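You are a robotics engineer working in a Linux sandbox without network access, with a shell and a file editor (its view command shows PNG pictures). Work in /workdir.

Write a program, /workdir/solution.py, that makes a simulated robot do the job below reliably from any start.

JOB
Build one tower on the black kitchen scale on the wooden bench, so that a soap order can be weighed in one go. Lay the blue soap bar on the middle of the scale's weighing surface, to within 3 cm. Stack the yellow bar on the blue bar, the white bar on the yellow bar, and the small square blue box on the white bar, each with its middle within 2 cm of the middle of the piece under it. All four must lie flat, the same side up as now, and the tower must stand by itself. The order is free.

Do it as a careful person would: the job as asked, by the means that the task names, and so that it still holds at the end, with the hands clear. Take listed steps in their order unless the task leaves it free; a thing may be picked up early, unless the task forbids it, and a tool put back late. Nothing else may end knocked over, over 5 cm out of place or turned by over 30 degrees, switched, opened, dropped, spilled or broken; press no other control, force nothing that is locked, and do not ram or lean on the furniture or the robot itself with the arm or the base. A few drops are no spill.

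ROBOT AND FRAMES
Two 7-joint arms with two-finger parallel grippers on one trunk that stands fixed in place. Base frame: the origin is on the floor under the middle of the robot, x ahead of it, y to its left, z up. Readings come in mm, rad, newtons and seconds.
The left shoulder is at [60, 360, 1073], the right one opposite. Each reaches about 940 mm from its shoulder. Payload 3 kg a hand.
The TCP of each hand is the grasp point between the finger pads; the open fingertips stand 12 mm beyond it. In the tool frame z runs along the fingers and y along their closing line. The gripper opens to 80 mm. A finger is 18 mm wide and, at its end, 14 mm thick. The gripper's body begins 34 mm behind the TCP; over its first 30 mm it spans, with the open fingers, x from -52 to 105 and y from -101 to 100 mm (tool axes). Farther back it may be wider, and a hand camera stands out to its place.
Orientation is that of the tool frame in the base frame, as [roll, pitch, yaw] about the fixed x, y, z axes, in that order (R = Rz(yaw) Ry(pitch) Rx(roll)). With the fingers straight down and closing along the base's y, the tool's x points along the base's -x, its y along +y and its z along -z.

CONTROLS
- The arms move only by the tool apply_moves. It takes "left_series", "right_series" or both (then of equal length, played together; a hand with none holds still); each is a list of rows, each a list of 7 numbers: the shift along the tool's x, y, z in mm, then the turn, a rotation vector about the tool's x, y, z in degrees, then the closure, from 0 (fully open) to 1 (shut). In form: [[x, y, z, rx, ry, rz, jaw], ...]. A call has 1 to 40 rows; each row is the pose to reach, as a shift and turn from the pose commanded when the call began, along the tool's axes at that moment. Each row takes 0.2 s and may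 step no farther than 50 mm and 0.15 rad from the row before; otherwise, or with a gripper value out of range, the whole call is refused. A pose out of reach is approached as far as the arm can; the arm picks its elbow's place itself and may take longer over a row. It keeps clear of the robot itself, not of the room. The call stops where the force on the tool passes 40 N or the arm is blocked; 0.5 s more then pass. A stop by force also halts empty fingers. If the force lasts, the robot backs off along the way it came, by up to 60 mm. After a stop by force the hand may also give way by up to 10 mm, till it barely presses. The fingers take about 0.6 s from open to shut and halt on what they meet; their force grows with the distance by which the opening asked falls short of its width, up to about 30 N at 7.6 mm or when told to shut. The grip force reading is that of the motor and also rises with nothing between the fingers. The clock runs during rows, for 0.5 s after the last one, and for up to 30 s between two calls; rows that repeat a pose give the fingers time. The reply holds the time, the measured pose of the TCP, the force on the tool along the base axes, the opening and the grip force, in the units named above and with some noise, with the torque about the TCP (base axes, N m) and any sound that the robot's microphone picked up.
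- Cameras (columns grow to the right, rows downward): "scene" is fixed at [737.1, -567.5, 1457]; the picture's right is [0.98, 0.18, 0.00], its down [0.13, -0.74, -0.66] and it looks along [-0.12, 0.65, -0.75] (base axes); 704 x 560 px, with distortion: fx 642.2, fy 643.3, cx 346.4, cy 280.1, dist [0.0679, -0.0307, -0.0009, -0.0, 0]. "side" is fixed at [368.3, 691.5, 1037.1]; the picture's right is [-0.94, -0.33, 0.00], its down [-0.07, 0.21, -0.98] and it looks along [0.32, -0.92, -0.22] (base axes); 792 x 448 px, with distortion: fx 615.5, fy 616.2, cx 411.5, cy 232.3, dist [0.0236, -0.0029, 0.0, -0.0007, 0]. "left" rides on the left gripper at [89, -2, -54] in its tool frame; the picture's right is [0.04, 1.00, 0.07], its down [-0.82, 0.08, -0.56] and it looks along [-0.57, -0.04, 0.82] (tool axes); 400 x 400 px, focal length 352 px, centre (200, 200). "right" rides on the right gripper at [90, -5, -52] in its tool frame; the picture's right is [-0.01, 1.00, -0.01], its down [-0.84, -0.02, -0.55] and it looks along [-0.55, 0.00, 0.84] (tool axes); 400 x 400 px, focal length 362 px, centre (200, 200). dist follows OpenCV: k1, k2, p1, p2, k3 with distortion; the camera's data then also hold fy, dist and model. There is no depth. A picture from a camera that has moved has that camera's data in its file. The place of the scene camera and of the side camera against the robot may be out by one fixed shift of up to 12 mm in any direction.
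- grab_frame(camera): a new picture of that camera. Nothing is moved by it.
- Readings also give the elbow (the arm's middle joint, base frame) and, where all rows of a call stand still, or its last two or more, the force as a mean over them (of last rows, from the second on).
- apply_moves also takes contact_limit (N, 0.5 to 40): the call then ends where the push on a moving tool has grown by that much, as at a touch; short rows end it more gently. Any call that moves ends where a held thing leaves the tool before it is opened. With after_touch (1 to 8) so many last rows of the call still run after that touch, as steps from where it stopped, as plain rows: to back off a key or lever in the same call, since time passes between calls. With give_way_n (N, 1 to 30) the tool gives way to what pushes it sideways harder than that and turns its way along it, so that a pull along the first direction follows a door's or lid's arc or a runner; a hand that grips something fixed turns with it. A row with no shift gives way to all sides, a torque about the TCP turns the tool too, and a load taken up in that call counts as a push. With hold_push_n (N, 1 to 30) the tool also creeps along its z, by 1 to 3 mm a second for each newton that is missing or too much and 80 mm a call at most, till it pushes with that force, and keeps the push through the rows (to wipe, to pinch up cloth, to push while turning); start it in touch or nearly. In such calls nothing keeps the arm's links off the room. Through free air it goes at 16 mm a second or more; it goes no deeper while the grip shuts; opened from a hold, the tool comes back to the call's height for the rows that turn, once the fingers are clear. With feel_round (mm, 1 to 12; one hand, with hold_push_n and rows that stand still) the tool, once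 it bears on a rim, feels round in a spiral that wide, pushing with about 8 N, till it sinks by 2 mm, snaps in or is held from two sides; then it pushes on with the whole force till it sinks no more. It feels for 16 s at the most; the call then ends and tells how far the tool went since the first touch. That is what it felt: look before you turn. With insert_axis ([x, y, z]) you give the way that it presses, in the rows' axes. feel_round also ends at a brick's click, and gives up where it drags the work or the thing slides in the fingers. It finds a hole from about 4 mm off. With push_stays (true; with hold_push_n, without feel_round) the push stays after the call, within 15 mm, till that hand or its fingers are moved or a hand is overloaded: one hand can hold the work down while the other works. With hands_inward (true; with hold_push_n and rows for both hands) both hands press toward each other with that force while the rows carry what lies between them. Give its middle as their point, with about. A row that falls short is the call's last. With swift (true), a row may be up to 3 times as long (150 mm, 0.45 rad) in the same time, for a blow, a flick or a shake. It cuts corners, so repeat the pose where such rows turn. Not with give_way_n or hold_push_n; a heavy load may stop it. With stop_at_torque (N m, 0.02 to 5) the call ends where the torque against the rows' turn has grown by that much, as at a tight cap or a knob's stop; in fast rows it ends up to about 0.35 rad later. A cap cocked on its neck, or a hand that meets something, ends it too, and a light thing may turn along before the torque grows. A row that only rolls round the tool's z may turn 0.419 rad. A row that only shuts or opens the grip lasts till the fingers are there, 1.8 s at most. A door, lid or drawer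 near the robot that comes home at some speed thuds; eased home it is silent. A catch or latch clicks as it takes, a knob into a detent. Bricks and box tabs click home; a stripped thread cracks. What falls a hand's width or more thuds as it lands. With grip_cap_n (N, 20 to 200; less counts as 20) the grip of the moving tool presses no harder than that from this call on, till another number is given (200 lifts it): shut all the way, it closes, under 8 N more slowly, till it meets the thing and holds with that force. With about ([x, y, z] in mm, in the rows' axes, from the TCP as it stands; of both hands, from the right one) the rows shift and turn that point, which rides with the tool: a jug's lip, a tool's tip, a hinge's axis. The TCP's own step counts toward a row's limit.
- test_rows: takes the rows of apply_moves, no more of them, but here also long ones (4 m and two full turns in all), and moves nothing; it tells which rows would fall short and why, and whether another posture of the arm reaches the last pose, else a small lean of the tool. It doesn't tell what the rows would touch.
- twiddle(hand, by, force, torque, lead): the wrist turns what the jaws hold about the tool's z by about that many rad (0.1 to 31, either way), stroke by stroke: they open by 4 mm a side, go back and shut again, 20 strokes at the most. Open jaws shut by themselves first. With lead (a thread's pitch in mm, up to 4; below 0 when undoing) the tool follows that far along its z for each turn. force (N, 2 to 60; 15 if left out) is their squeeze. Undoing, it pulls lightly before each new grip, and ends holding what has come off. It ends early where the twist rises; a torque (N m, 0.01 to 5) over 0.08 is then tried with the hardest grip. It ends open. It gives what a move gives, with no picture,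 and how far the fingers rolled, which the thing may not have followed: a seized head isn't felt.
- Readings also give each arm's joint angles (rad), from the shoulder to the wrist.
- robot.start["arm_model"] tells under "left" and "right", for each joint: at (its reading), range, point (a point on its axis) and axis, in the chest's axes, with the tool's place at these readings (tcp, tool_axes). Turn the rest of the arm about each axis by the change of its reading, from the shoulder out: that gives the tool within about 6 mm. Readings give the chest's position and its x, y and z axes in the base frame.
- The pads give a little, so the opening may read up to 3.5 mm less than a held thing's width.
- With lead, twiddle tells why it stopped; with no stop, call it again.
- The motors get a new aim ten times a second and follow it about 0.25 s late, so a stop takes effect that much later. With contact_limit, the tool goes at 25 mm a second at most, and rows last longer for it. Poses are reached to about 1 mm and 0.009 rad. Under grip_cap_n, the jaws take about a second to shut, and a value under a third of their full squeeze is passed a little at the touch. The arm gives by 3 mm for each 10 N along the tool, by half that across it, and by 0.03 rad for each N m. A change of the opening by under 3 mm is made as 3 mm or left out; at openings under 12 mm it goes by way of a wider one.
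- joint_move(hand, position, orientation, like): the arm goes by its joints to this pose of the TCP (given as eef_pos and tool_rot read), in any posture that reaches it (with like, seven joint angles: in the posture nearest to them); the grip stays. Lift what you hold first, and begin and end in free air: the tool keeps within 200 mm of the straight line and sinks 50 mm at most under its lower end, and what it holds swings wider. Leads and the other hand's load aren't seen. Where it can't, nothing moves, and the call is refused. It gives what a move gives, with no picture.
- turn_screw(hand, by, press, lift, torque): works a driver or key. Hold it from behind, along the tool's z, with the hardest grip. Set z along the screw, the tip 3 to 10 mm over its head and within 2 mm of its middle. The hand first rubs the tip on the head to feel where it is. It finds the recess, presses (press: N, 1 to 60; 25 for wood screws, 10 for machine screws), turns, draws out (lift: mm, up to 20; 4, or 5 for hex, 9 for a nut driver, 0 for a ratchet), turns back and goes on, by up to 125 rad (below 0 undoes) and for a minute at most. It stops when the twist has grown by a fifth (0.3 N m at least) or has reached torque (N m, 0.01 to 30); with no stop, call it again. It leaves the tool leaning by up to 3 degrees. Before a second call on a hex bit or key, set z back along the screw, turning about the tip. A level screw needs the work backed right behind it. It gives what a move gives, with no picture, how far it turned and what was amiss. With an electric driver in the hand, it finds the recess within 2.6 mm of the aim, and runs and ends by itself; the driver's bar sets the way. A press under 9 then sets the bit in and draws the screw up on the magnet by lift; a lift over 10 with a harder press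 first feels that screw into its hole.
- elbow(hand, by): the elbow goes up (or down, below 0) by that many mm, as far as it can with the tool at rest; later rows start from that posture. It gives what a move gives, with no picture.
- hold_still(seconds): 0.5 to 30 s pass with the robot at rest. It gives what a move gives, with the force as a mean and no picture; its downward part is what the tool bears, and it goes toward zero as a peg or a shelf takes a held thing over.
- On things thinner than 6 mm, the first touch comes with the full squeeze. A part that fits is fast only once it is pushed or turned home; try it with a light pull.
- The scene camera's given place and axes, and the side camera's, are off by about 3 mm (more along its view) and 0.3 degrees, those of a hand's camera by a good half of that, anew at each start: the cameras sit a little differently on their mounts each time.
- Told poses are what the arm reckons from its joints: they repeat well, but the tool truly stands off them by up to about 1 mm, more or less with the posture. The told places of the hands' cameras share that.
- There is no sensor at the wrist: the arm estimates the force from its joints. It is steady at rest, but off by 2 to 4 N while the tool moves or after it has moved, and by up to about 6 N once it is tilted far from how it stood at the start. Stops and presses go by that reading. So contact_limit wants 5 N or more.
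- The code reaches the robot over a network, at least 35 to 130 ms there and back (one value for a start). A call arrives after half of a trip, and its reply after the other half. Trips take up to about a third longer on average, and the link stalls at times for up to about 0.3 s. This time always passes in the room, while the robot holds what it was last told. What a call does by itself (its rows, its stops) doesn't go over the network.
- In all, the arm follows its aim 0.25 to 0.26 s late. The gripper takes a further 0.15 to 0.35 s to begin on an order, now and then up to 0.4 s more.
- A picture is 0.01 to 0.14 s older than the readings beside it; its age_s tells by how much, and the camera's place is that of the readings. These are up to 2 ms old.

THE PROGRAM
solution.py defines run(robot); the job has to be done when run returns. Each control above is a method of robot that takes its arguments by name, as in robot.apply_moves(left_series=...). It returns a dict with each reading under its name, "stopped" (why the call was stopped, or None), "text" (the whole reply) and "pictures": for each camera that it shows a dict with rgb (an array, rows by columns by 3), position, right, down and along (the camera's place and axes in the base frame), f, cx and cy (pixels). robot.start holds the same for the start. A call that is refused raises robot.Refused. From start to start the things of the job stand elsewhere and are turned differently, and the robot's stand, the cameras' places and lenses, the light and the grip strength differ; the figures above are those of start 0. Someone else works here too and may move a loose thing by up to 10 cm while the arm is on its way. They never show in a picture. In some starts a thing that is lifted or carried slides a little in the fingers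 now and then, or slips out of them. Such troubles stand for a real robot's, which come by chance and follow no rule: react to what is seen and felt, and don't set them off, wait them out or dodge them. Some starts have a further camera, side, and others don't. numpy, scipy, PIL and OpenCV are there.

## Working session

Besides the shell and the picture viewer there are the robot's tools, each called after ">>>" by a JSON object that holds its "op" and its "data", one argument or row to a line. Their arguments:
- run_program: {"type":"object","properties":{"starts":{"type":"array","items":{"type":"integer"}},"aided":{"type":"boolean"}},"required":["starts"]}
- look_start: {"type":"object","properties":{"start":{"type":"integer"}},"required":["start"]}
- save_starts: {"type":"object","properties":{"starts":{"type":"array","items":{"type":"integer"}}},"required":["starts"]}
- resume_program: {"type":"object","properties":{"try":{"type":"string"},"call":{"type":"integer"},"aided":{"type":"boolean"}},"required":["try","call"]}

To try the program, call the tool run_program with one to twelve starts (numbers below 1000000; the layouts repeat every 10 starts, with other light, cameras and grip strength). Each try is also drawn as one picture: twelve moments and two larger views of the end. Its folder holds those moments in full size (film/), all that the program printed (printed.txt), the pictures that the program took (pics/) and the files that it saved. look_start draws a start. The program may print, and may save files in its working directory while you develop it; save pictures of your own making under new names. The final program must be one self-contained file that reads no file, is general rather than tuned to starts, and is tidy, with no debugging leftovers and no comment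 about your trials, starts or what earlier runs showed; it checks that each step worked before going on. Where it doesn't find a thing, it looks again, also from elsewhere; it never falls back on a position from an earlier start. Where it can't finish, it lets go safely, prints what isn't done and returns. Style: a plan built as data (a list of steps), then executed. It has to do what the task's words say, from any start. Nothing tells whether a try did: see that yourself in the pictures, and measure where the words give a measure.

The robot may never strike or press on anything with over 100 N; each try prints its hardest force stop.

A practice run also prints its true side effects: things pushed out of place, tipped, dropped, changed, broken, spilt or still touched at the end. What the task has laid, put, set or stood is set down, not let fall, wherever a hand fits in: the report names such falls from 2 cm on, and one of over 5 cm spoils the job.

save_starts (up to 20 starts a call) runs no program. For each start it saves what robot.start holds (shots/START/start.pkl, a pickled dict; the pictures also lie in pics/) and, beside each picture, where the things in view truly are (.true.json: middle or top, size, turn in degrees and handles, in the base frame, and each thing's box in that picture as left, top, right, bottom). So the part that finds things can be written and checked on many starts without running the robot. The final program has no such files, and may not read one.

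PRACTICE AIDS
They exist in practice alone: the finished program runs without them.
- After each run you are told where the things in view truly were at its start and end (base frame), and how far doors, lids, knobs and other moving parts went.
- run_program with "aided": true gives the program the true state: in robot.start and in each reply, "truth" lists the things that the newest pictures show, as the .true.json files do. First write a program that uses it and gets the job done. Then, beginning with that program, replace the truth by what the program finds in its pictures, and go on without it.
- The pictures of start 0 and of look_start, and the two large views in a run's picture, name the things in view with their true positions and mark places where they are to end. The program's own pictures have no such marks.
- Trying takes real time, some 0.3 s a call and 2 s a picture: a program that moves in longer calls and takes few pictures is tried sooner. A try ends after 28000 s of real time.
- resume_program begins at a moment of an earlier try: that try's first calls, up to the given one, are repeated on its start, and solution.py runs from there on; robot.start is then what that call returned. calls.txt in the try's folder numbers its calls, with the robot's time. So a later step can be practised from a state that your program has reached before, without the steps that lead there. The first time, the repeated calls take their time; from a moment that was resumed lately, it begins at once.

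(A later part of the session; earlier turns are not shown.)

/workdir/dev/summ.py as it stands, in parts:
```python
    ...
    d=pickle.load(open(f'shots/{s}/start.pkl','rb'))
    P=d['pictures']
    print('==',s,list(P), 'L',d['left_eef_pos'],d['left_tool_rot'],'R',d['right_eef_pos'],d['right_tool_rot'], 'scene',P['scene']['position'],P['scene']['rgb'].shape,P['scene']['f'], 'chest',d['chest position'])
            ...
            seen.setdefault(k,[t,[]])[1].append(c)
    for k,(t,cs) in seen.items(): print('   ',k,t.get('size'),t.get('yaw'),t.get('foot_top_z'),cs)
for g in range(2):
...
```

View /workdir/dev/m0.png

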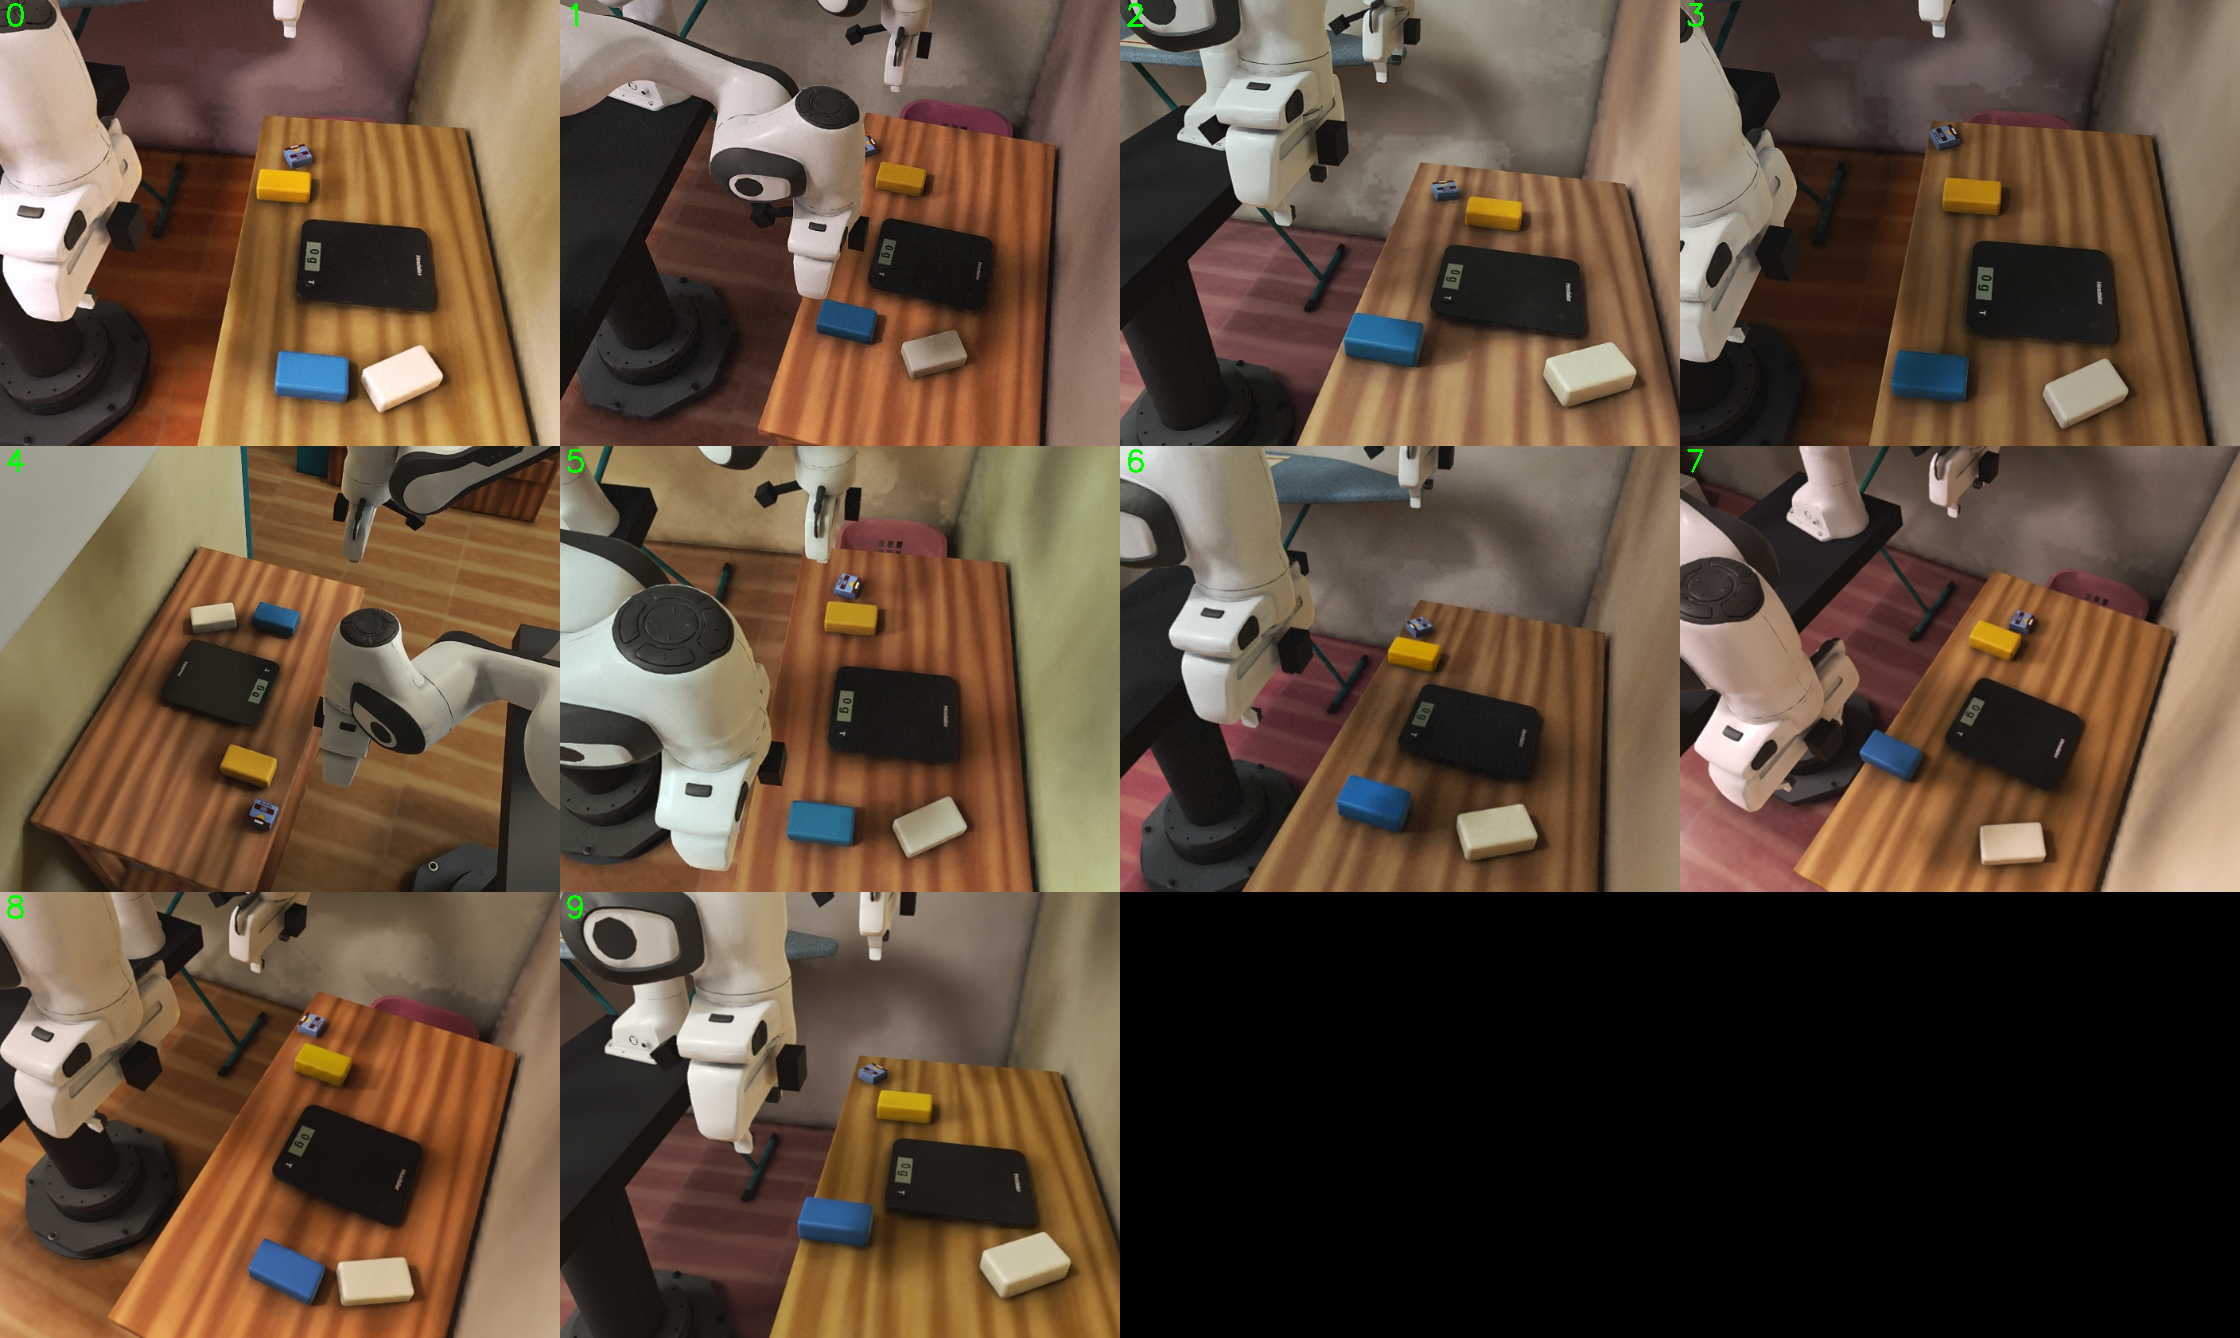

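View /workdir/dev/m1.png

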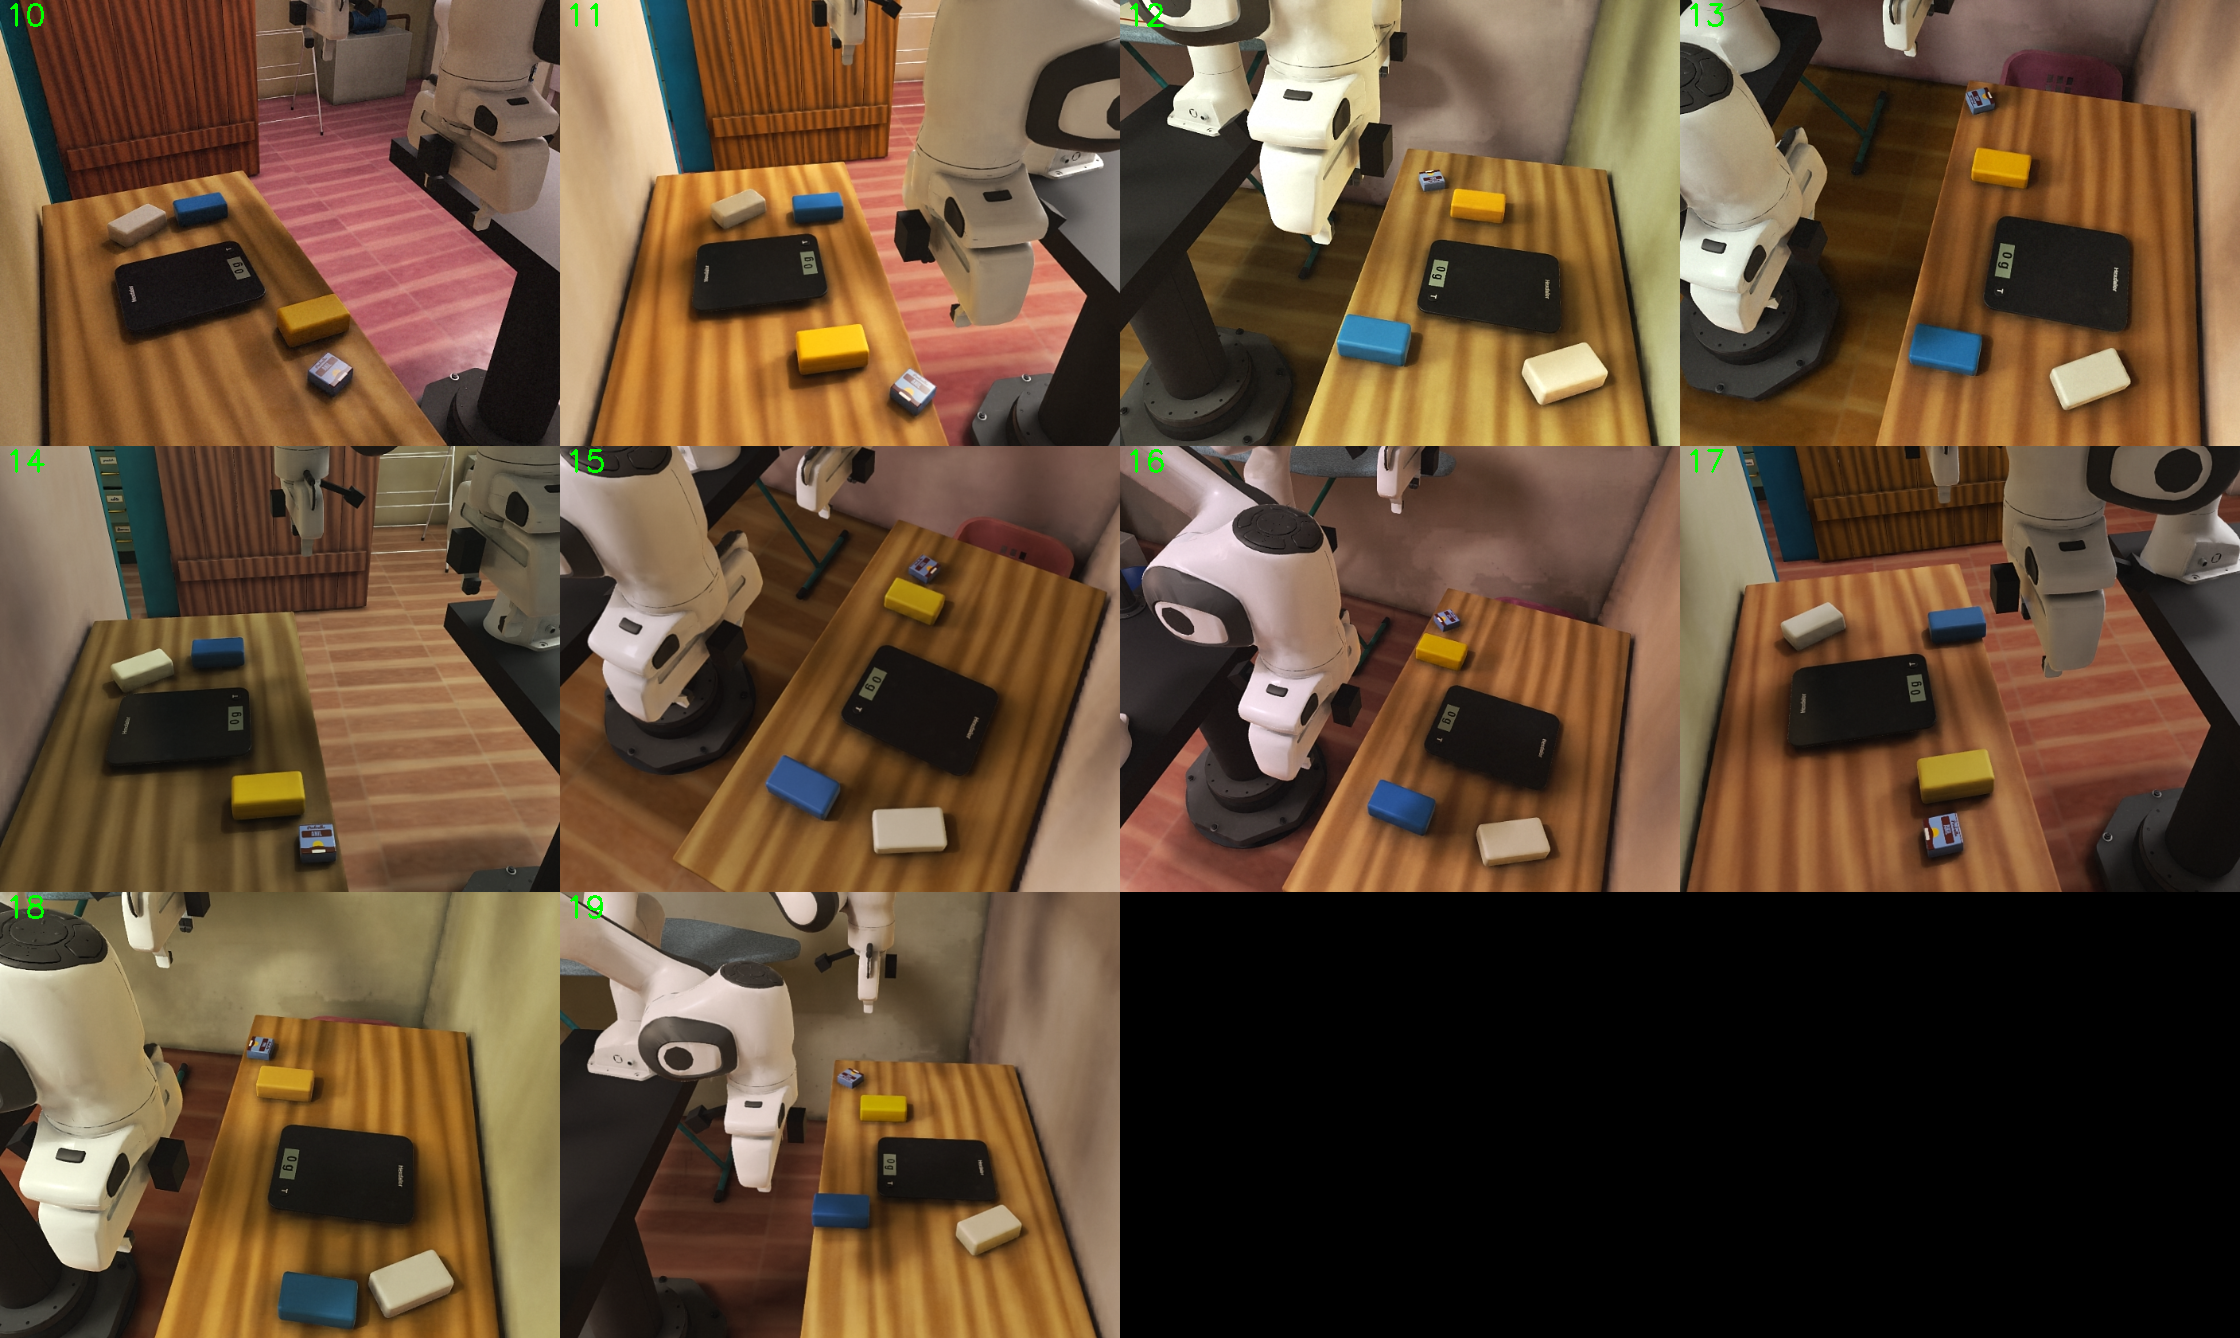

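```bash
cd /workdir; cat > dev/common.py <<'E'
import pickle, json, numpy as np, cv2
def load(s): return pickle.load(open(f'/workdir/shots/{s}/start.pkl','rb'))
def truth(s):
    T=json.load(open(f'/workdir/shots/{s}/pics/000_scene.true.json'))['things']
    bars=[t for t in T if t['name']=='laundry soap bar']
    out=dict(zip(['blue','yellow','white'],bars))
    for t in T:
        if t['name']=='laundry blue box': out['box']=t
        if t['name']=='kitchen scale': out['scale']=t
        if t['name']=='kitchen scale pan': out['pan']=t
    return out
def project(c,P):
    d=np.asarray(P,float)-c['position']
    z=d@c['along']; x=d@c['right']/z; y=d@c['down']/z
    if 'dist' in c:
        k1,k2,p1,p2,k3=c['dist']; r=x*x+y*y; g=1+r*(k1+r*(k2+r*k3))
        x,y=x*g+2*p1*x*y+p2*(r+2*x*x), y*g+p1*(r+2*y*y)+2*p2*x*y
    return np.stack([c['f']*x+c['cx'],c.get('fy',c['f'])*y+c['cy']],-1)
E
cat > dev/rect.py <<'E'
from common import *
ims=[]
for s in range(10):
    d=load(s); t=truth(s); z=t['blue']['foot_top_z'][0]
    X,Y=np.meshgrid(np.arange(450,1100,2.),np.arange(520,-560,-2.))
    c=d['pictures']['scene']
    uv=project(c,np.stack([X,Y,X*0+z],-1)).astype(np.float32)
    im=cv2.remap(c['rgb'][...,::-1].copy(),uv[...,0],uv[...,1],cv2.INTER_LINEAR)
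    for x in range(500,1100,100):
        cv2.line(im,((x-450)//2,0),((x-450)//2,600),(0,255,0),1); cv2.putText(im,str(x),((x-450)//2-12,12),0,.4,(0,255,255),1)
    for y in range(-500,501,100):
        cv2.putText(im,str(y),(0,(520-y)//2+4),0,.4,(0,255,255),1)
    ims.append(im)
cv2.imwrite('/workdir/dev/rect.png',np.vstack([np.hstack(ims[:5]),np.hstack(ims[5:])]))
E
cd dev; python3 rect.py; python3 -c "
import cv2,numpy as np
a=cv2.imread('../shots/0/pics/000_side.png')[0:140,470:650]
b=cv2.imread('../shots/0/pics/000_side.png')[0:140,190:430]
cv2.imwrite('z.png',cv2.resize(np.hstack([b,a]),None,fx=3,fy=3,interpolation=cv2.INTER_CUBIC))"
```

```text
(no output)
```

View /workdir/dev/rect.png

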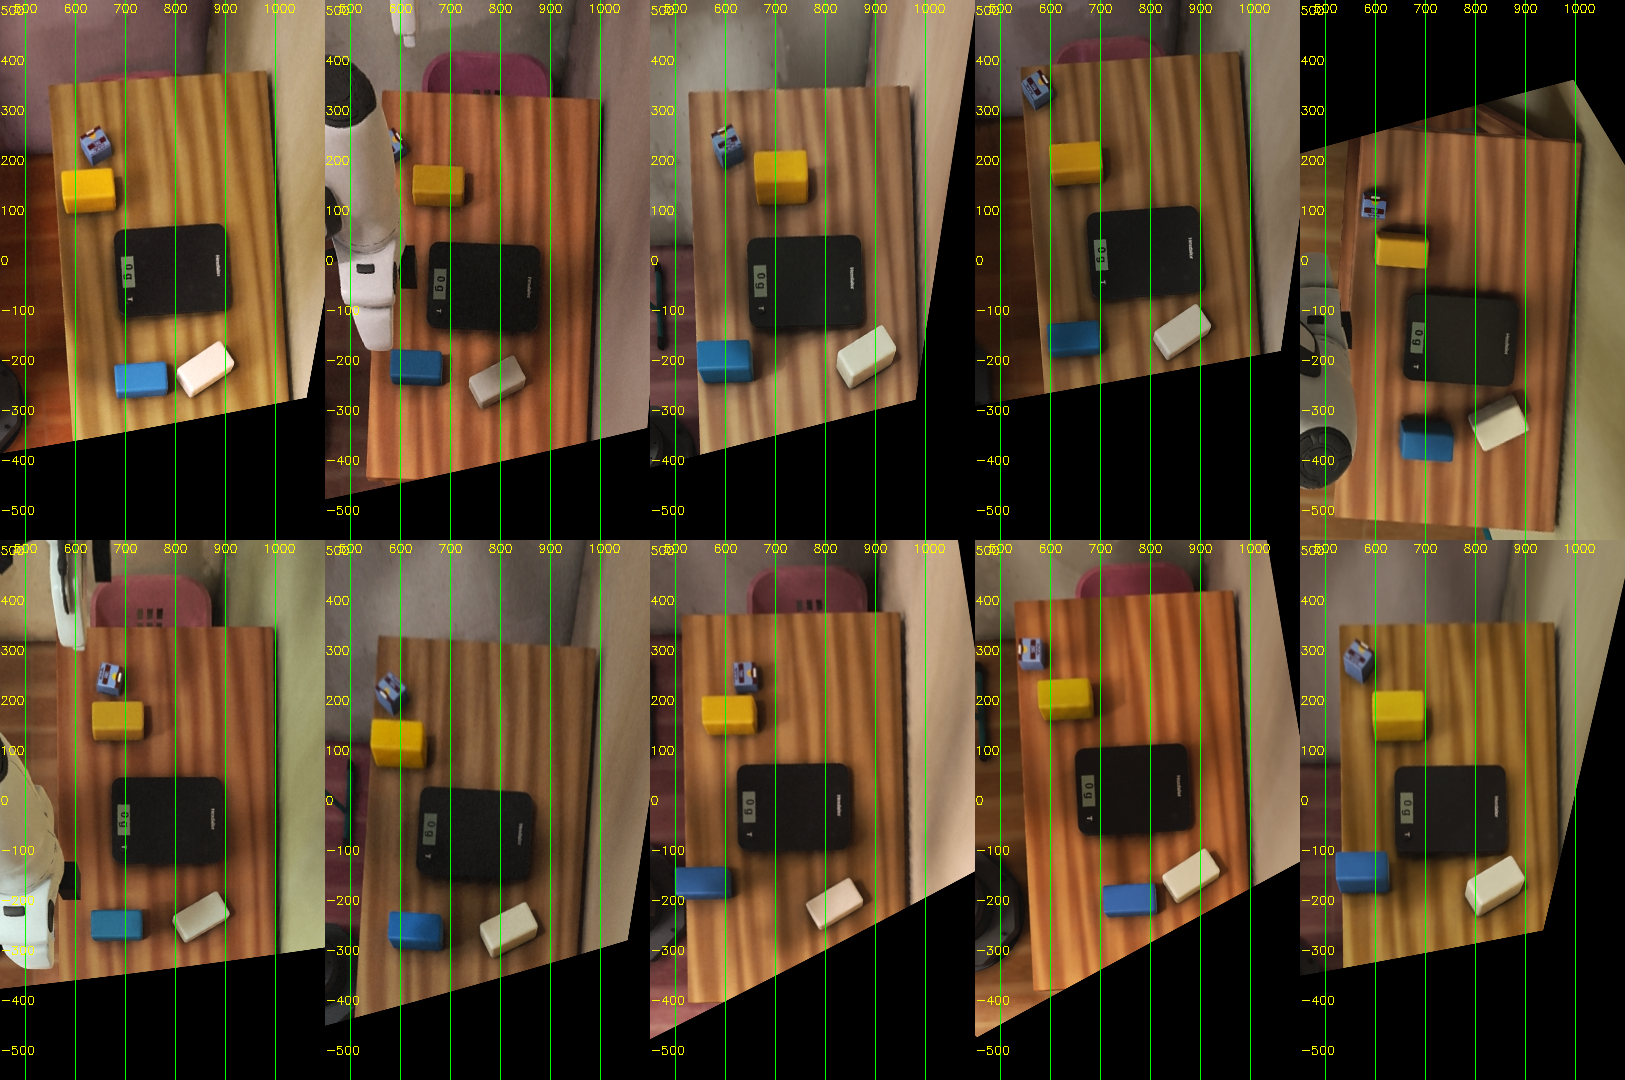

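View /workdir/dev/z.png

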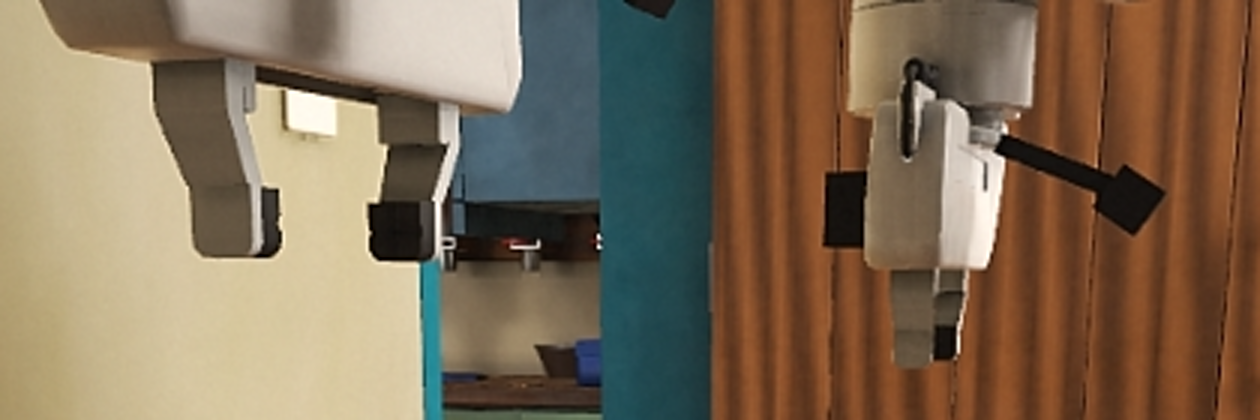

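```bash
cd /workdir; cat > solution.py <<'E'
import numpy as np, pickle, time
from scipy.spatial.transform import Rotation as Rot
DOWN=np.diag([-1.,1,-1])
def attitude(yaw,tilt): return Rot.from_euler('yz',[-tilt,yaw],degrees=True).as_matrix()@DOWN
class B:
    def __init__(s,robot):
        s.r=robot; s.last=robot.start; s.yaw={'left':0.,'right':0.}; s.tilt={'left':0.,'right':0.}; s.jaw={'left':0.,'right':0.}; s.log=[]
    def pose(s,h): return np.array(s.last[h+'_eef_pos']),Rot.from_euler('xyz',s.last[h+'_tool_rot']).as_matrix()
    def rows(s,h,p,yaw,tilt,jaw,step=35):
        p0,R0=s.pose(h); y0,t0=s.yaw[h],s.tilt[h]
        n=int(max(np.linalg.norm(p-p0)/step,(abs(yaw-y0)+abs(tilt-t0))/7.5))+1
        out=[]
        for i in range(1,n+1):
            f=i/n
            R=attitude(y0+f*(yaw-y0),t0+f*(tilt-t0))
            out.append([*(R0.T@(p-p0)*f),*Rot.from_matrix(R0.T@R).as_rotvec(degrees=True),jaw])
        return [[float(v) for v in r] for r in out]
    def go(s,h,p,yaw=None,tilt=None,jaw=None,step=35,tag='',**k):
        yaw=s.yaw[h] if yaw is None else yaw; tilt=s.tilt[h] if tilt is None else tilt; jaw=s.jaw[h] if jaw is None else jaw
        p=np.array(p,float)
        if abs(yaw-s.yaw[h])>150:
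            s.go(h,(p+s.pose(h)[0])/2,(yaw+s.yaw[h])/2,(tilt+s.tilt[h])/2)
        t=time.time()
        r=s.r.apply_moves(**{h+'_series':s.rows(h,p,yaw,tilt,jaw,step)},**k)
        s.last=r; s.yaw[h]=yaw; s.tilt[h]=tilt; s.jaw[h]=jaw
        q,R=s.pose(h)
        print(tag,h,'t',r['time'],'err',np.round(q-p,1),np.round(Rot.from_matrix(R@attitude(yaw,tilt).T).as_rotvec(degrees=True),1),'stop',r['stopped'],'F',r[h+'_ft_force'],'gap',r[h+'_finger_gap'],r[h+'_gripper_force'],'q',r[h+'_joint angles'],list(r['pictures']),round(time.time()-t,1))
        return r
    def shot(s,cams,tag):
        for c in cams:
            r=s.r.grab_frame(camera=c); s.log.append((tag,c,r))
def run(robot):
    b=B(robot)
    T=robot.start['truth']; print(T)
    T=T['things'] if isinstance(T,dict) else T
    bars=[t for t in T if t['name']=='laundry soap bar']
    pan=[t for t in T if t['name']=='kitchen scale pan'][0]
    box=[t for t in T if t['name']=='laundry blue box'][0]
    r=b.go('left',[400,330,1020],-180,0); print(r['text']); print([k for k in r])
    b.go('right',[400,-330,1020],180,0)
    b.shot(['scene'],'park'); print(b.log[-1][2]['text'], list(b.log[-1][2]))
    top=np.array(pan['top'])
    for name,t,h,tilt in [('blue',bars[0],'right',25),('yellow',bars[1],'left',25),('white',bars[2],'right',30),('box',box,'left',20)]:
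        sg=1 if h=='right' else -1
        per=90 if name=='box' else 180
        yaw=180*sg+(t['yaw']+per/2)%per-per/2
        c=np.array(t['centre']); g=c+[0,0,4 if name!='box' else 8]
        z=attitude(yaw,-tilt)[:,2]
        b.go(h,g-z*170,yaw,-tilt,tag='high'); b.shot([h],name+' high')
        b.go(h,g-z*60,tag='low'); b.shot([h],name+' low')
        b.go(h,g,step=5,contact_limit=8,tag='down'); b.shot([h],name+' down')
        r=b.go(h,g,jaw=1,tag='grip'); print(r['text'])
        off=g[2]-t['foot_top_z'][0]
        up=np.array([g[0],g[1],top[2]+off+25])
        b.go(h,up,step=20,tag='lift'); b.shot([h,'scene'],name+' lift')
        b.go(h,top+[0,0,off+25],180*sg,step=25,tag='over'); b.shot([h,'scene'],name+' over')
        r=b.go(h,top+[0,0,off-6],step=3,contact_limit=6,tag='set'); print(r['text'])
        p=b.pose(h)[0]
        b.go(h,p,jaw=0,tag='open')
        z=attitude(180,-tilt)[:,2]
        b.go(h,p-z*90,tag='back'); b.shot([h],name+' placed')
        b.go(h,[400,-330*sg,1020],180*sg,0,tag='park'); b.shot(['scene'],name+' done')
        top=top+[0,0,t['size'][2]]
    pickle.dump(b.log,open('log.pkl','wb'))
E
```

```text
(no output)
```

>>> {"op": "run_program", "data": {
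  "starts": [0],
  "aided": true
}}

```text
start 0: the program ran to its end; ended at 106 s after 81 calls; force stops 0; side effects: none; picture: runs/002_start0/film.png
truly, at the start (base frame, mm): laundry soap bar middle [729.0, -247.0, 768.0], turned -176.0 degrees; kitchen scale pan top [808.0, -29.0, 768.0], turned -86.0 degrees; laundry soap bar middle [629.0, 121.0, 768.0], turned -176.0 degrees; laundry soap bar middle [853.0, -227.0, 768.0], turned -146.0 degrees; laundry blue box middle [641.0, 218.0, 760.0], turned -149.0 degrees; kitchen scale tare button middle [708.0, -91.0, 769.0], slid to -0.0 (shut 0.0, open 2.0); kitchen scale middle [790.0, -30.0, 759.0], turned -86.0 degrees
truly, at the end (base frame, mm): laundry soap bar middle [809.0, -29.0, 786.0], turned 180.0 degrees; kitchen scale pan top [808.0, -29.0, 768.0], turned -86.0 degrees; laundry soap bar middle [808.0, -29.0, 822.0], turned -180.0 degrees; laundry soap bar middle [809.0, -29.0, 858.0], turned 180.0 degrees; laundry blue box middle [808.0, -28.0, 886.0], turned 180.0 degrees
truly, parts that move: kitchen scale tare button slides from 0 (shut) to 2 (open) mm: -0 at the start, -0 to -0 on the way, -0 at the end
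f_pos: [401.7, -330.7, 1020.2]
right_tool_rot: [3.138, -0.003, 0.003]
right_ft_force: [-1.1, 0.5, -1.1]
right_torque: [0.07, -0.32, -0.29]
right_finger_gap: 79.9
right_gripper_force: 0.1
right_joint angles: [-0.007, -0.59, 0.094, 2.775, 0.061, 0.953, -3.108]
right_elbow: [-47.9, -350.9, 1381.0]
left joints allow a turn about the tool's z of: [2.269, -5.061]
chest position: [-0.0, -0.0, 1073.0]
chest axes: [[1.0, 0.0, 0.0], [0.0, 1.0, 0.0], [0.0, 0.0, 1.0]]
lift left t 93.2 err [-0.5  0.5  0.4] [-0.   0.2 -0.1] stop None F [-0.5, -2.2, -1.4] gap 43.5 28.2 q [-0.229, 0.323, 0.496, 2.162, -0.777, 0.574, -1.737] [] 5.1
over left t 96.3 err [ 0.3 -0.6  0.2] [-0.3 -0.2  0. ] stop None F [-1.0, -1.0, -1.1] gap 43.5 27.8 q [0.225, 1.1, 0.553, 0.929, -0.785, 0.967, -2.33] [] 7.1
set left t 99.3 err [0.3 0.  5.4] [ 0.2 -0.1  0.1] stop stopped in row 11 (left hand): the force on the tool changed by as much as was asked; the commanded pose now lies on the row's line, as far along as the tool got F [-0.2, -1.4, 0.1] gap 43.5 28.3 q [0.234, 1.134, 0.532, 0.925, -0.796, 0.937, -2.32] [] 6.9
time: 99.3
left_eef_pos: [808.3, -29.0, 893.4]
left_tool_rot: [-3.138, -0.351, 0.0]
left_ft_force: [-0.2, -1.4, 0.1]
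left_torque: [-0.07, -0.21, 0.05]
left_finger_gap: 43.5
left_gripper_force: 28.3
left_joint angles: [0.234, 1.134, 0.532, 0.925, -0.796, 0.937, -2.32]
left_elbow: [357.9, 246.0, 1141.9]
right_eef_pos: [401.7, -330.7, 1020.2]
right_tool_rot: [3.138, -0.003, 0.003]
right_ft_force: [-2.7, 1.6, -1.8]
right_torque: [-0.12, -0.42, 0.05]
right_finger_gap: 79.9
right_gripper_force: 0.1
right_joint angles: [-0.005, -0.59, 0.094, 2.775, 0.061, 0.953, -3.107]
right_elbow: [-48.0, -352.0, 1381.1]
left joints allow a turn about the tool's z of: [1.396, -4.712]
chest position: [-0.0, -0.0, 1073.0]
chest axes: [[1.0, 0.0, 0.0], [0.0, 1.0, 0.0], [0.0, 0.0, 1.0]]
stopped in row 11 (left hand): the force on the tool changed by as much as was asked; the commanded pose now lies on the row's line, as far along as the tool got
open left t 100.6 err [ 0.   0.  -0.1] [0.1 0.4 0. ] stop None F [-0.4, -1.4, -0.6] gap 79.6 0.2 q [0.234, 1.14, 0.538, 0.913, -0.787, 0.949, -2.328] [] 3.2
back left t 101.8 err [0.2 1.1 0.1] [ 0.2 -0.2  0.2] stop None F [-0.9, -1.7, 0.5] gap 79.6 0.1 q [0.169, 0.901, 0.578, 1.145, -0.757, 0.976, -2.281] [] 1.6
park left t 105.5 err [ 2.   1.2 -1.9] [-0.3 -0.1 -0.3] stop None F [-1.0, -2.0, 0.4] gap 79.6 0.2 q [-0.421, -0.658, 0.508, 2.765, 0.368, 1.0, -3.356] [] 4.7
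```

```bash
cd /workdir; ls runs/002_start0 runs/002_start0/pics | head -30; grep -E '^(high|low|down|grip|lift|over|set|open|back|park)' runs/002_start0/printed.txt | cut -c1-200 | sed 's/stopped in row.*asked.*got/TOUCH/'; grep -m2 "^\['" runs/002_start0/printed.txt
cat > dev/sheet.py <<'E'
import pickle,sys,cv2,numpy as np
L=pickle.load(open(sys.argv[1],'rb'))
ims=[]
for tag,c,r in L:
    if c in('left','right'):
        im=cv2.resize(r['pictures'][c]['rgb'][...,::-1].copy(),(300,300)); cv2.putText(im,tag,(3,15),0,.5,(0,255,0),1); ims.append(im)
while len(ims)%6: ims.append(ims[0]*0)
cv2.imwrite('/workdir/dev/sheet.png',np.vstack([np.hstack(ims[i:i+6]) for i in range(0,len(ims),6)]))
E
python3 dev/sheet.py runs/002_start0/log.pkl
```

```text
runs/002_start0:
calls.txt
film
film.png
log.pkl
pics
printed.txt
solution.py

runs/002_start0/pics:
000_left.json
000_left.png
000_right.json
000_right.png
000_scene.json
000_scene.png
000_side.json
000_side.png
007_scene.json
007_scene.png
009_right.json
009_right.png
011_right.json
011_right.png
014_right.json
014_right.png
017_right.json
017_right.png
018_scene.json
018_scene.png
high right t 15.4 err [ 0.2 -1.4 -0.3] [ 0.2  0.  -0.1] stop None F [0.0, 0.4, -1.0] gap 79.9 0.1 q [0.585, 0.293, -0.375, 2.297, 0.239, 0.143, -3.19] [] 3.5
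low right t 16.8 err [ 0.8 -0.6  1.3] [ 0.2 -0.1 -0.1] stop None F [0.5, 1.0, -0.9] gap 79.9 0.1 q [0.363, 0.607, -0.148, 2.086, 0.309, 0.024, -3.257] [] 1.8
down right t 20.1 err [-0.3 -0.2 -0.9] [-0.3 -0.1 -0.1] stop None F [1.1, 0.5, 0.8] gap 79.9 0.1 q [0.335, 0.789, -0.12, 1.934, 0.337, -0.009, -3.279] [] 3.9
grip right t 21.6 err [-0.1  0.4  0.2] [ 0.2 -0.1  0.3] stop None F [2.5, 1.7, -0.4] gap 55.1 30.1 q [0.316, 0.785, -0.103, 1.936, 0.33, -0.009, -3.286] [] 3.0
lift right t 22.8 err [ 0.  -0.2  0.1] [-0.2  0.2 -0.1] stop None F [-0.8, 1.0, -3.2] gap 55.1 29.8 q [0.365, 0.686, -0.161, 1.977, 0.304, 0.061, -3.248] [] 2.5
over right t 25.5 err [ 0.2  0.2 -1. ] [-0.2  0.1  0.2] stop None F [1.5, 0.3, -2.1] gap 55.1 30.1 q [0.709, 1.091, -0.386, 1.239, 0.227, 0.478, -2.738] [] 5.6
set right t 28.3 err [-0.5  0.2  6.4] [ 0.1 -0.  -0.2] stop stopped in row 11 (right hand): the force on the tool changed by as much as was asked; the commanded pose now lies on the row's line, as far
open right t 29.6 err [ 0.9 -0.5  0.2] [ 0.1 -0.  -0.2] stop None F [-0.8, 1.5, 0.2] gap 79.9 0.2 q [0.712, 1.147, -0.394, 1.21, 0.26, 0.457, -2.74] [] 2.0
back right t 30.8 err [ 0.  -0.2 -0.5] [ 0.1 -0.1  0.2] stop None F [0.2, 1.6, -0.2] gap 79.9 0.0 q [0.803, 0.869, -0.422, 1.508, 0.208, 0.438, -2.737] [] 1.5
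park right t 34.5 err [-0.8  0.5  1.4] [-0.1  0.  -0.1] stop None F [-0.7, 1.5, -0.8] gap 79.9 0.0 q [0.695, -0.709, -0.604, 2.756, -0.443, 1.045, -2.693] [] 4.8
high left t 37.0 err [-0.5  0.3 -0.1] [ 0.3  0.1 -0.1] stop None F [0.1, -0.8, 0.2] gap 79.9 0.0 q [0.433, 0.154, -0.009, 2.393, -0.782, 0.29, -1.929] [] 3.1
low left t 38.4 err [ 1.1 -0.6  1. ] [-0.3 -0.   0.4] stop None F [-0.9, -1.6, 0.3] gap 79.9 0.0 q [0.48, 0.49, -0.136, 2.183, -1.014, 0.134, -1.707] [] 1.8
down left t 41.6 err [-0.1  0.7 -0.5] [ 0.1  0.  -0.2] stop None F [0.0, -1.0, 0.2] gap 79.9 0.1 q [0.504, 0.677, -0.194, 2.044, -1.07, 0.072, -1.644] [] 4.2
grip left t 43.3 err [-0.2 -0.6 -0.3] [ 0.1  0.  -0.2] stop None F [-0.8, -0.7, 1.3] gap 55.1 29.8 q [0.504, 0.675, -0.192, 2.044, -1.07, 0.073, -1.644] [] 3.1
lift left t 44.6 err [0.  0.8 0.4] [-0.3  0.1  0.3] stop None F [-0.7, -1.8, -2.6] gap 55.1 30.0 q [0.356, 0.468, -0.016, 2.145, -0.913, 0.204, -1.854] [] 3.0
over left t 47.3 err [-0.2 -0.3 -0.3] [ 0.4 -0.3  0.1] stop None F [-0.4, -1.0, -2.9] gap 55.1 30.1 q [0.374, 1.103, 0.22, 1.033, -0.621, 0.696, -2.286] [] 5.5
set left t 50.2 err [ 0.3 -0.4  5.7] [-0.1  0.1  0.1] stop stopped in row 11 (left hand): the force on the tool changed by as much as was asked; the commanded pose now lies on the row's line, as far a
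open left t 51.5 err [0.  0.  0.2] [-0.1  0.1  0.1] stop None F [-0.4, -1.7, -0.7] gap 79.9 0.1 q [0.374, 1.155, 0.218, 1.002, -0.62, 0.675, -2.288] [] 2.6
back left t 52.7 err [-0.2  0.6 -1.5] [-0.1  0.1 -0.4] stop None F [0.0, -2.7, -1.2] gap 79.9 0.1 q [0.346, 0.869, 0.244, 1.314, -0.632, 0.665, -2.236] [] 1.6
park left t 56.6 err [-1.8 -1.5 -0.3] [-0.1 -0.3 -0. ] stop None F [-1.5, 0.0, -0.4] gap 79.9 0.1 q [-0.08, -0.609, 0.176, 2.784, 0.124, 0.956, -3.149] [] 4.9
high right t 60.5 err [ 0.9 -0.7  0.3] [ 0.   0.1 -0.3] stop None F [-0.5, 1.1, -0.7] gap 79.9 0.0 q [-0.436, 0.663, 0.576, 1.834, -0.15, 0.291, -3.637] [] 4.7
low right t 61.9 err [-0.9 -0.  -0.7] [-0.1 -0.1  0.3] stop None F [1.5, 2.9, 0.5] gap 79.9 0.0 q [-0.389, 1.026, 0.602, 1.536, -0.565, 0.297, -3.382] [] 1.7
down right t 64.9 err [0.2 0.8 0.5] [-0.  -0.1 -0.2] stop None F [1.3, 0.5, -0.5] gap 79.9 0.2 q [-0.288, 1.203, 0.564, 1.314, -0.569, 0.316, -3.396] [] 3.8
grip right t 67.0 err [ 0.3 -0.4 -0.2] [-0.1 -0.1  0.4] stop None F [0.3, 1.5, 0.2] gap 55.1 30.0 q [-0.295, 1.208, 0.572, 1.312, -0.571, 0.323, -3.41] [] 3.3
lift right t 68.8 err [-0.1 -1.2  0.8] [-0.   0.1 -0.1] stop None F [0.1, 2.1, -2.8] gap 55.1 30.1 q [-0.374, 0.988, 0.663, 1.433, -0.538, 0.443, -3.375] [] 4.4
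over right t 72.0 err [ 1.   0.6 -0.8] [ 0.2 -0.1 -0.1] stop None F [-0.3, -0.8, -1.9] gap 55.1 29.8 q [0.335, 0.899, 0.12, 1.333, -0.627, 0.497, -2.258] [] 6.8
set right t 75.3 err [0.8 0.1 5.2] [ 0.1 -0.1 -0.1] stop stopped in row 11 (right hand): the force on the tool changed by as much as was asked; the commanded pose now lies on the row's line, as far al
open right t 77.3 err [-1.2  1.1 -0.1] [ 0.1 -0.1 -0.1] stop None F [-1.0, 1.7, -0.2] gap 79.9 0.0 q [0.346, 0.939, 0.105, 1.325, -0.644, 0.464, -2.232] [] 3.2
back right t 78.5 err [ 0.8 -0.4  0.3] [-0.   0.3 -0.1] stop None F [-1.1, 1.1, -1.8] gap 79.9 0.0 q [0.332, 0.681, 0.14, 1.567, -0.642, 0.501, -2.213] [] 1.9
park right t 82.7 err [ 1.9 -0.7  0.3] [-0.2 -0.2  0.2] stop None F [-1.1, 1.9, -1.4] gap 79.9 0.1 q [-0.007, -0.59, 0.096, 2.773, 0.061, 0.953, -3.108] [] 5.0
high left t 84.9 err [-0.4 -0.3  0.4] [-0.  -0.   0.3] stop None F [-1.6, -1.7, 0.6] gap 79.9 0.1 q [-0.168, 0.204, 0.506, 2.292, -0.733, 0.559, -1.669] [] 2.7
low left t 86.3 err [-0.2  0.3 -0.5] [ 0.   0.  -0.3] stop None F [-0.3, -1.8, -0.3] gap 79.9 0.1 q [-0.084, 0.501, 0.335, 2.155, -1.054, 0.45, -1.463] [] 1.8
down left t 89.3 err [ 0.2 -0.5  0.3] [ 0.1 -0.1  0.1] stop None F [-0.4, -1.8, -0.8] gap 79.9 0.0 q [-0.061, 0.665, 0.278, 2.04, -1.182, 0.419, -1.37] [] 3.7
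grip left t 91.0 err [ 0.6  0.4 -0.5] [ 0.1 -0.1  0. ] stop None F [-0.2, -1.7, -0.7] gap 43.5 27.9 q [-0.061, 0.667, 0.274, 2.04, -1.185, 0.417, -1.37] [] 2.7
lift left t 93.2 err [-0.5  0.5  0.4] [-0.   0.2 -0.1] stop None F [-0.5, -2.2, -1.4] gap 43.5 28.2 q [-0.229, 0.323, 0.496, 2.162, -0.777, 0.574, -1.737] [] 5.1
over left t 96.3 err [ 0.3 -0.6  0.2] [-0.3 -0.2  0. ] stop None F [-1.0, -1.0, -1.1] gap 43.5 27.8 q [0.225, 1.1, 0.553, 0.929, -0.785, 0.967, -2.33] [] 7.1
set left t 99.3 err [0.3 0.  5.4] [ 0.2 -0.1  0.1] stop stopped in row 11 (left hand): the force on the tool changed by as much as was asked; the commanded pose now lies on the row's line, as far alon
open left t 100.6 err [ 0.   0.  -0.1] [0.1 0.4 0. ] stop None F [-0.4, -1.4, -0.6] gap 79.6 0.2 q [0.234, 1.14, 0.538, 0.913, -0.787, 0.949, -2.328] [] 3.2
back left t 101.8 err [0.2 1.1 0.1] [ 0.2 -0.2  0.2] stop None F [-0.9, -1.7, 0.5] gap 79.6 0.1 q [0.169, 0.901, 0.578, 1.145, -0.757, 0.976, -2.281] [] 1.6
park left t 105.5 err [ 2.   1.2 -1.9] [-0.3 -0.1 -0.3] stop None F [-1.0, -2.0, 0.4] gap 79.6 0.2 q [-0.421, -0.658, 0.508, 2.765, 0.368, 1.0, -3.356] [] 4.7
['stopped', 'text', 'time', 'left_eef_pos', 'left_tool_rot', 'left_ft_force', 'left_torque', 'left_finger_gap', 'left_gripper_force', 'left_joint angles', 'left_elbow', 'right_eef_pos', 'right_tool_rot', 'right_ft_force', 'right_torque', 'right_finger_gap', 'right_gripper_force', 'right_joint angles', 'right_elbow', "left joints allow a turn about the tool's z of", 'chest position', 'chest axes', 'truth', 'pictures']
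```

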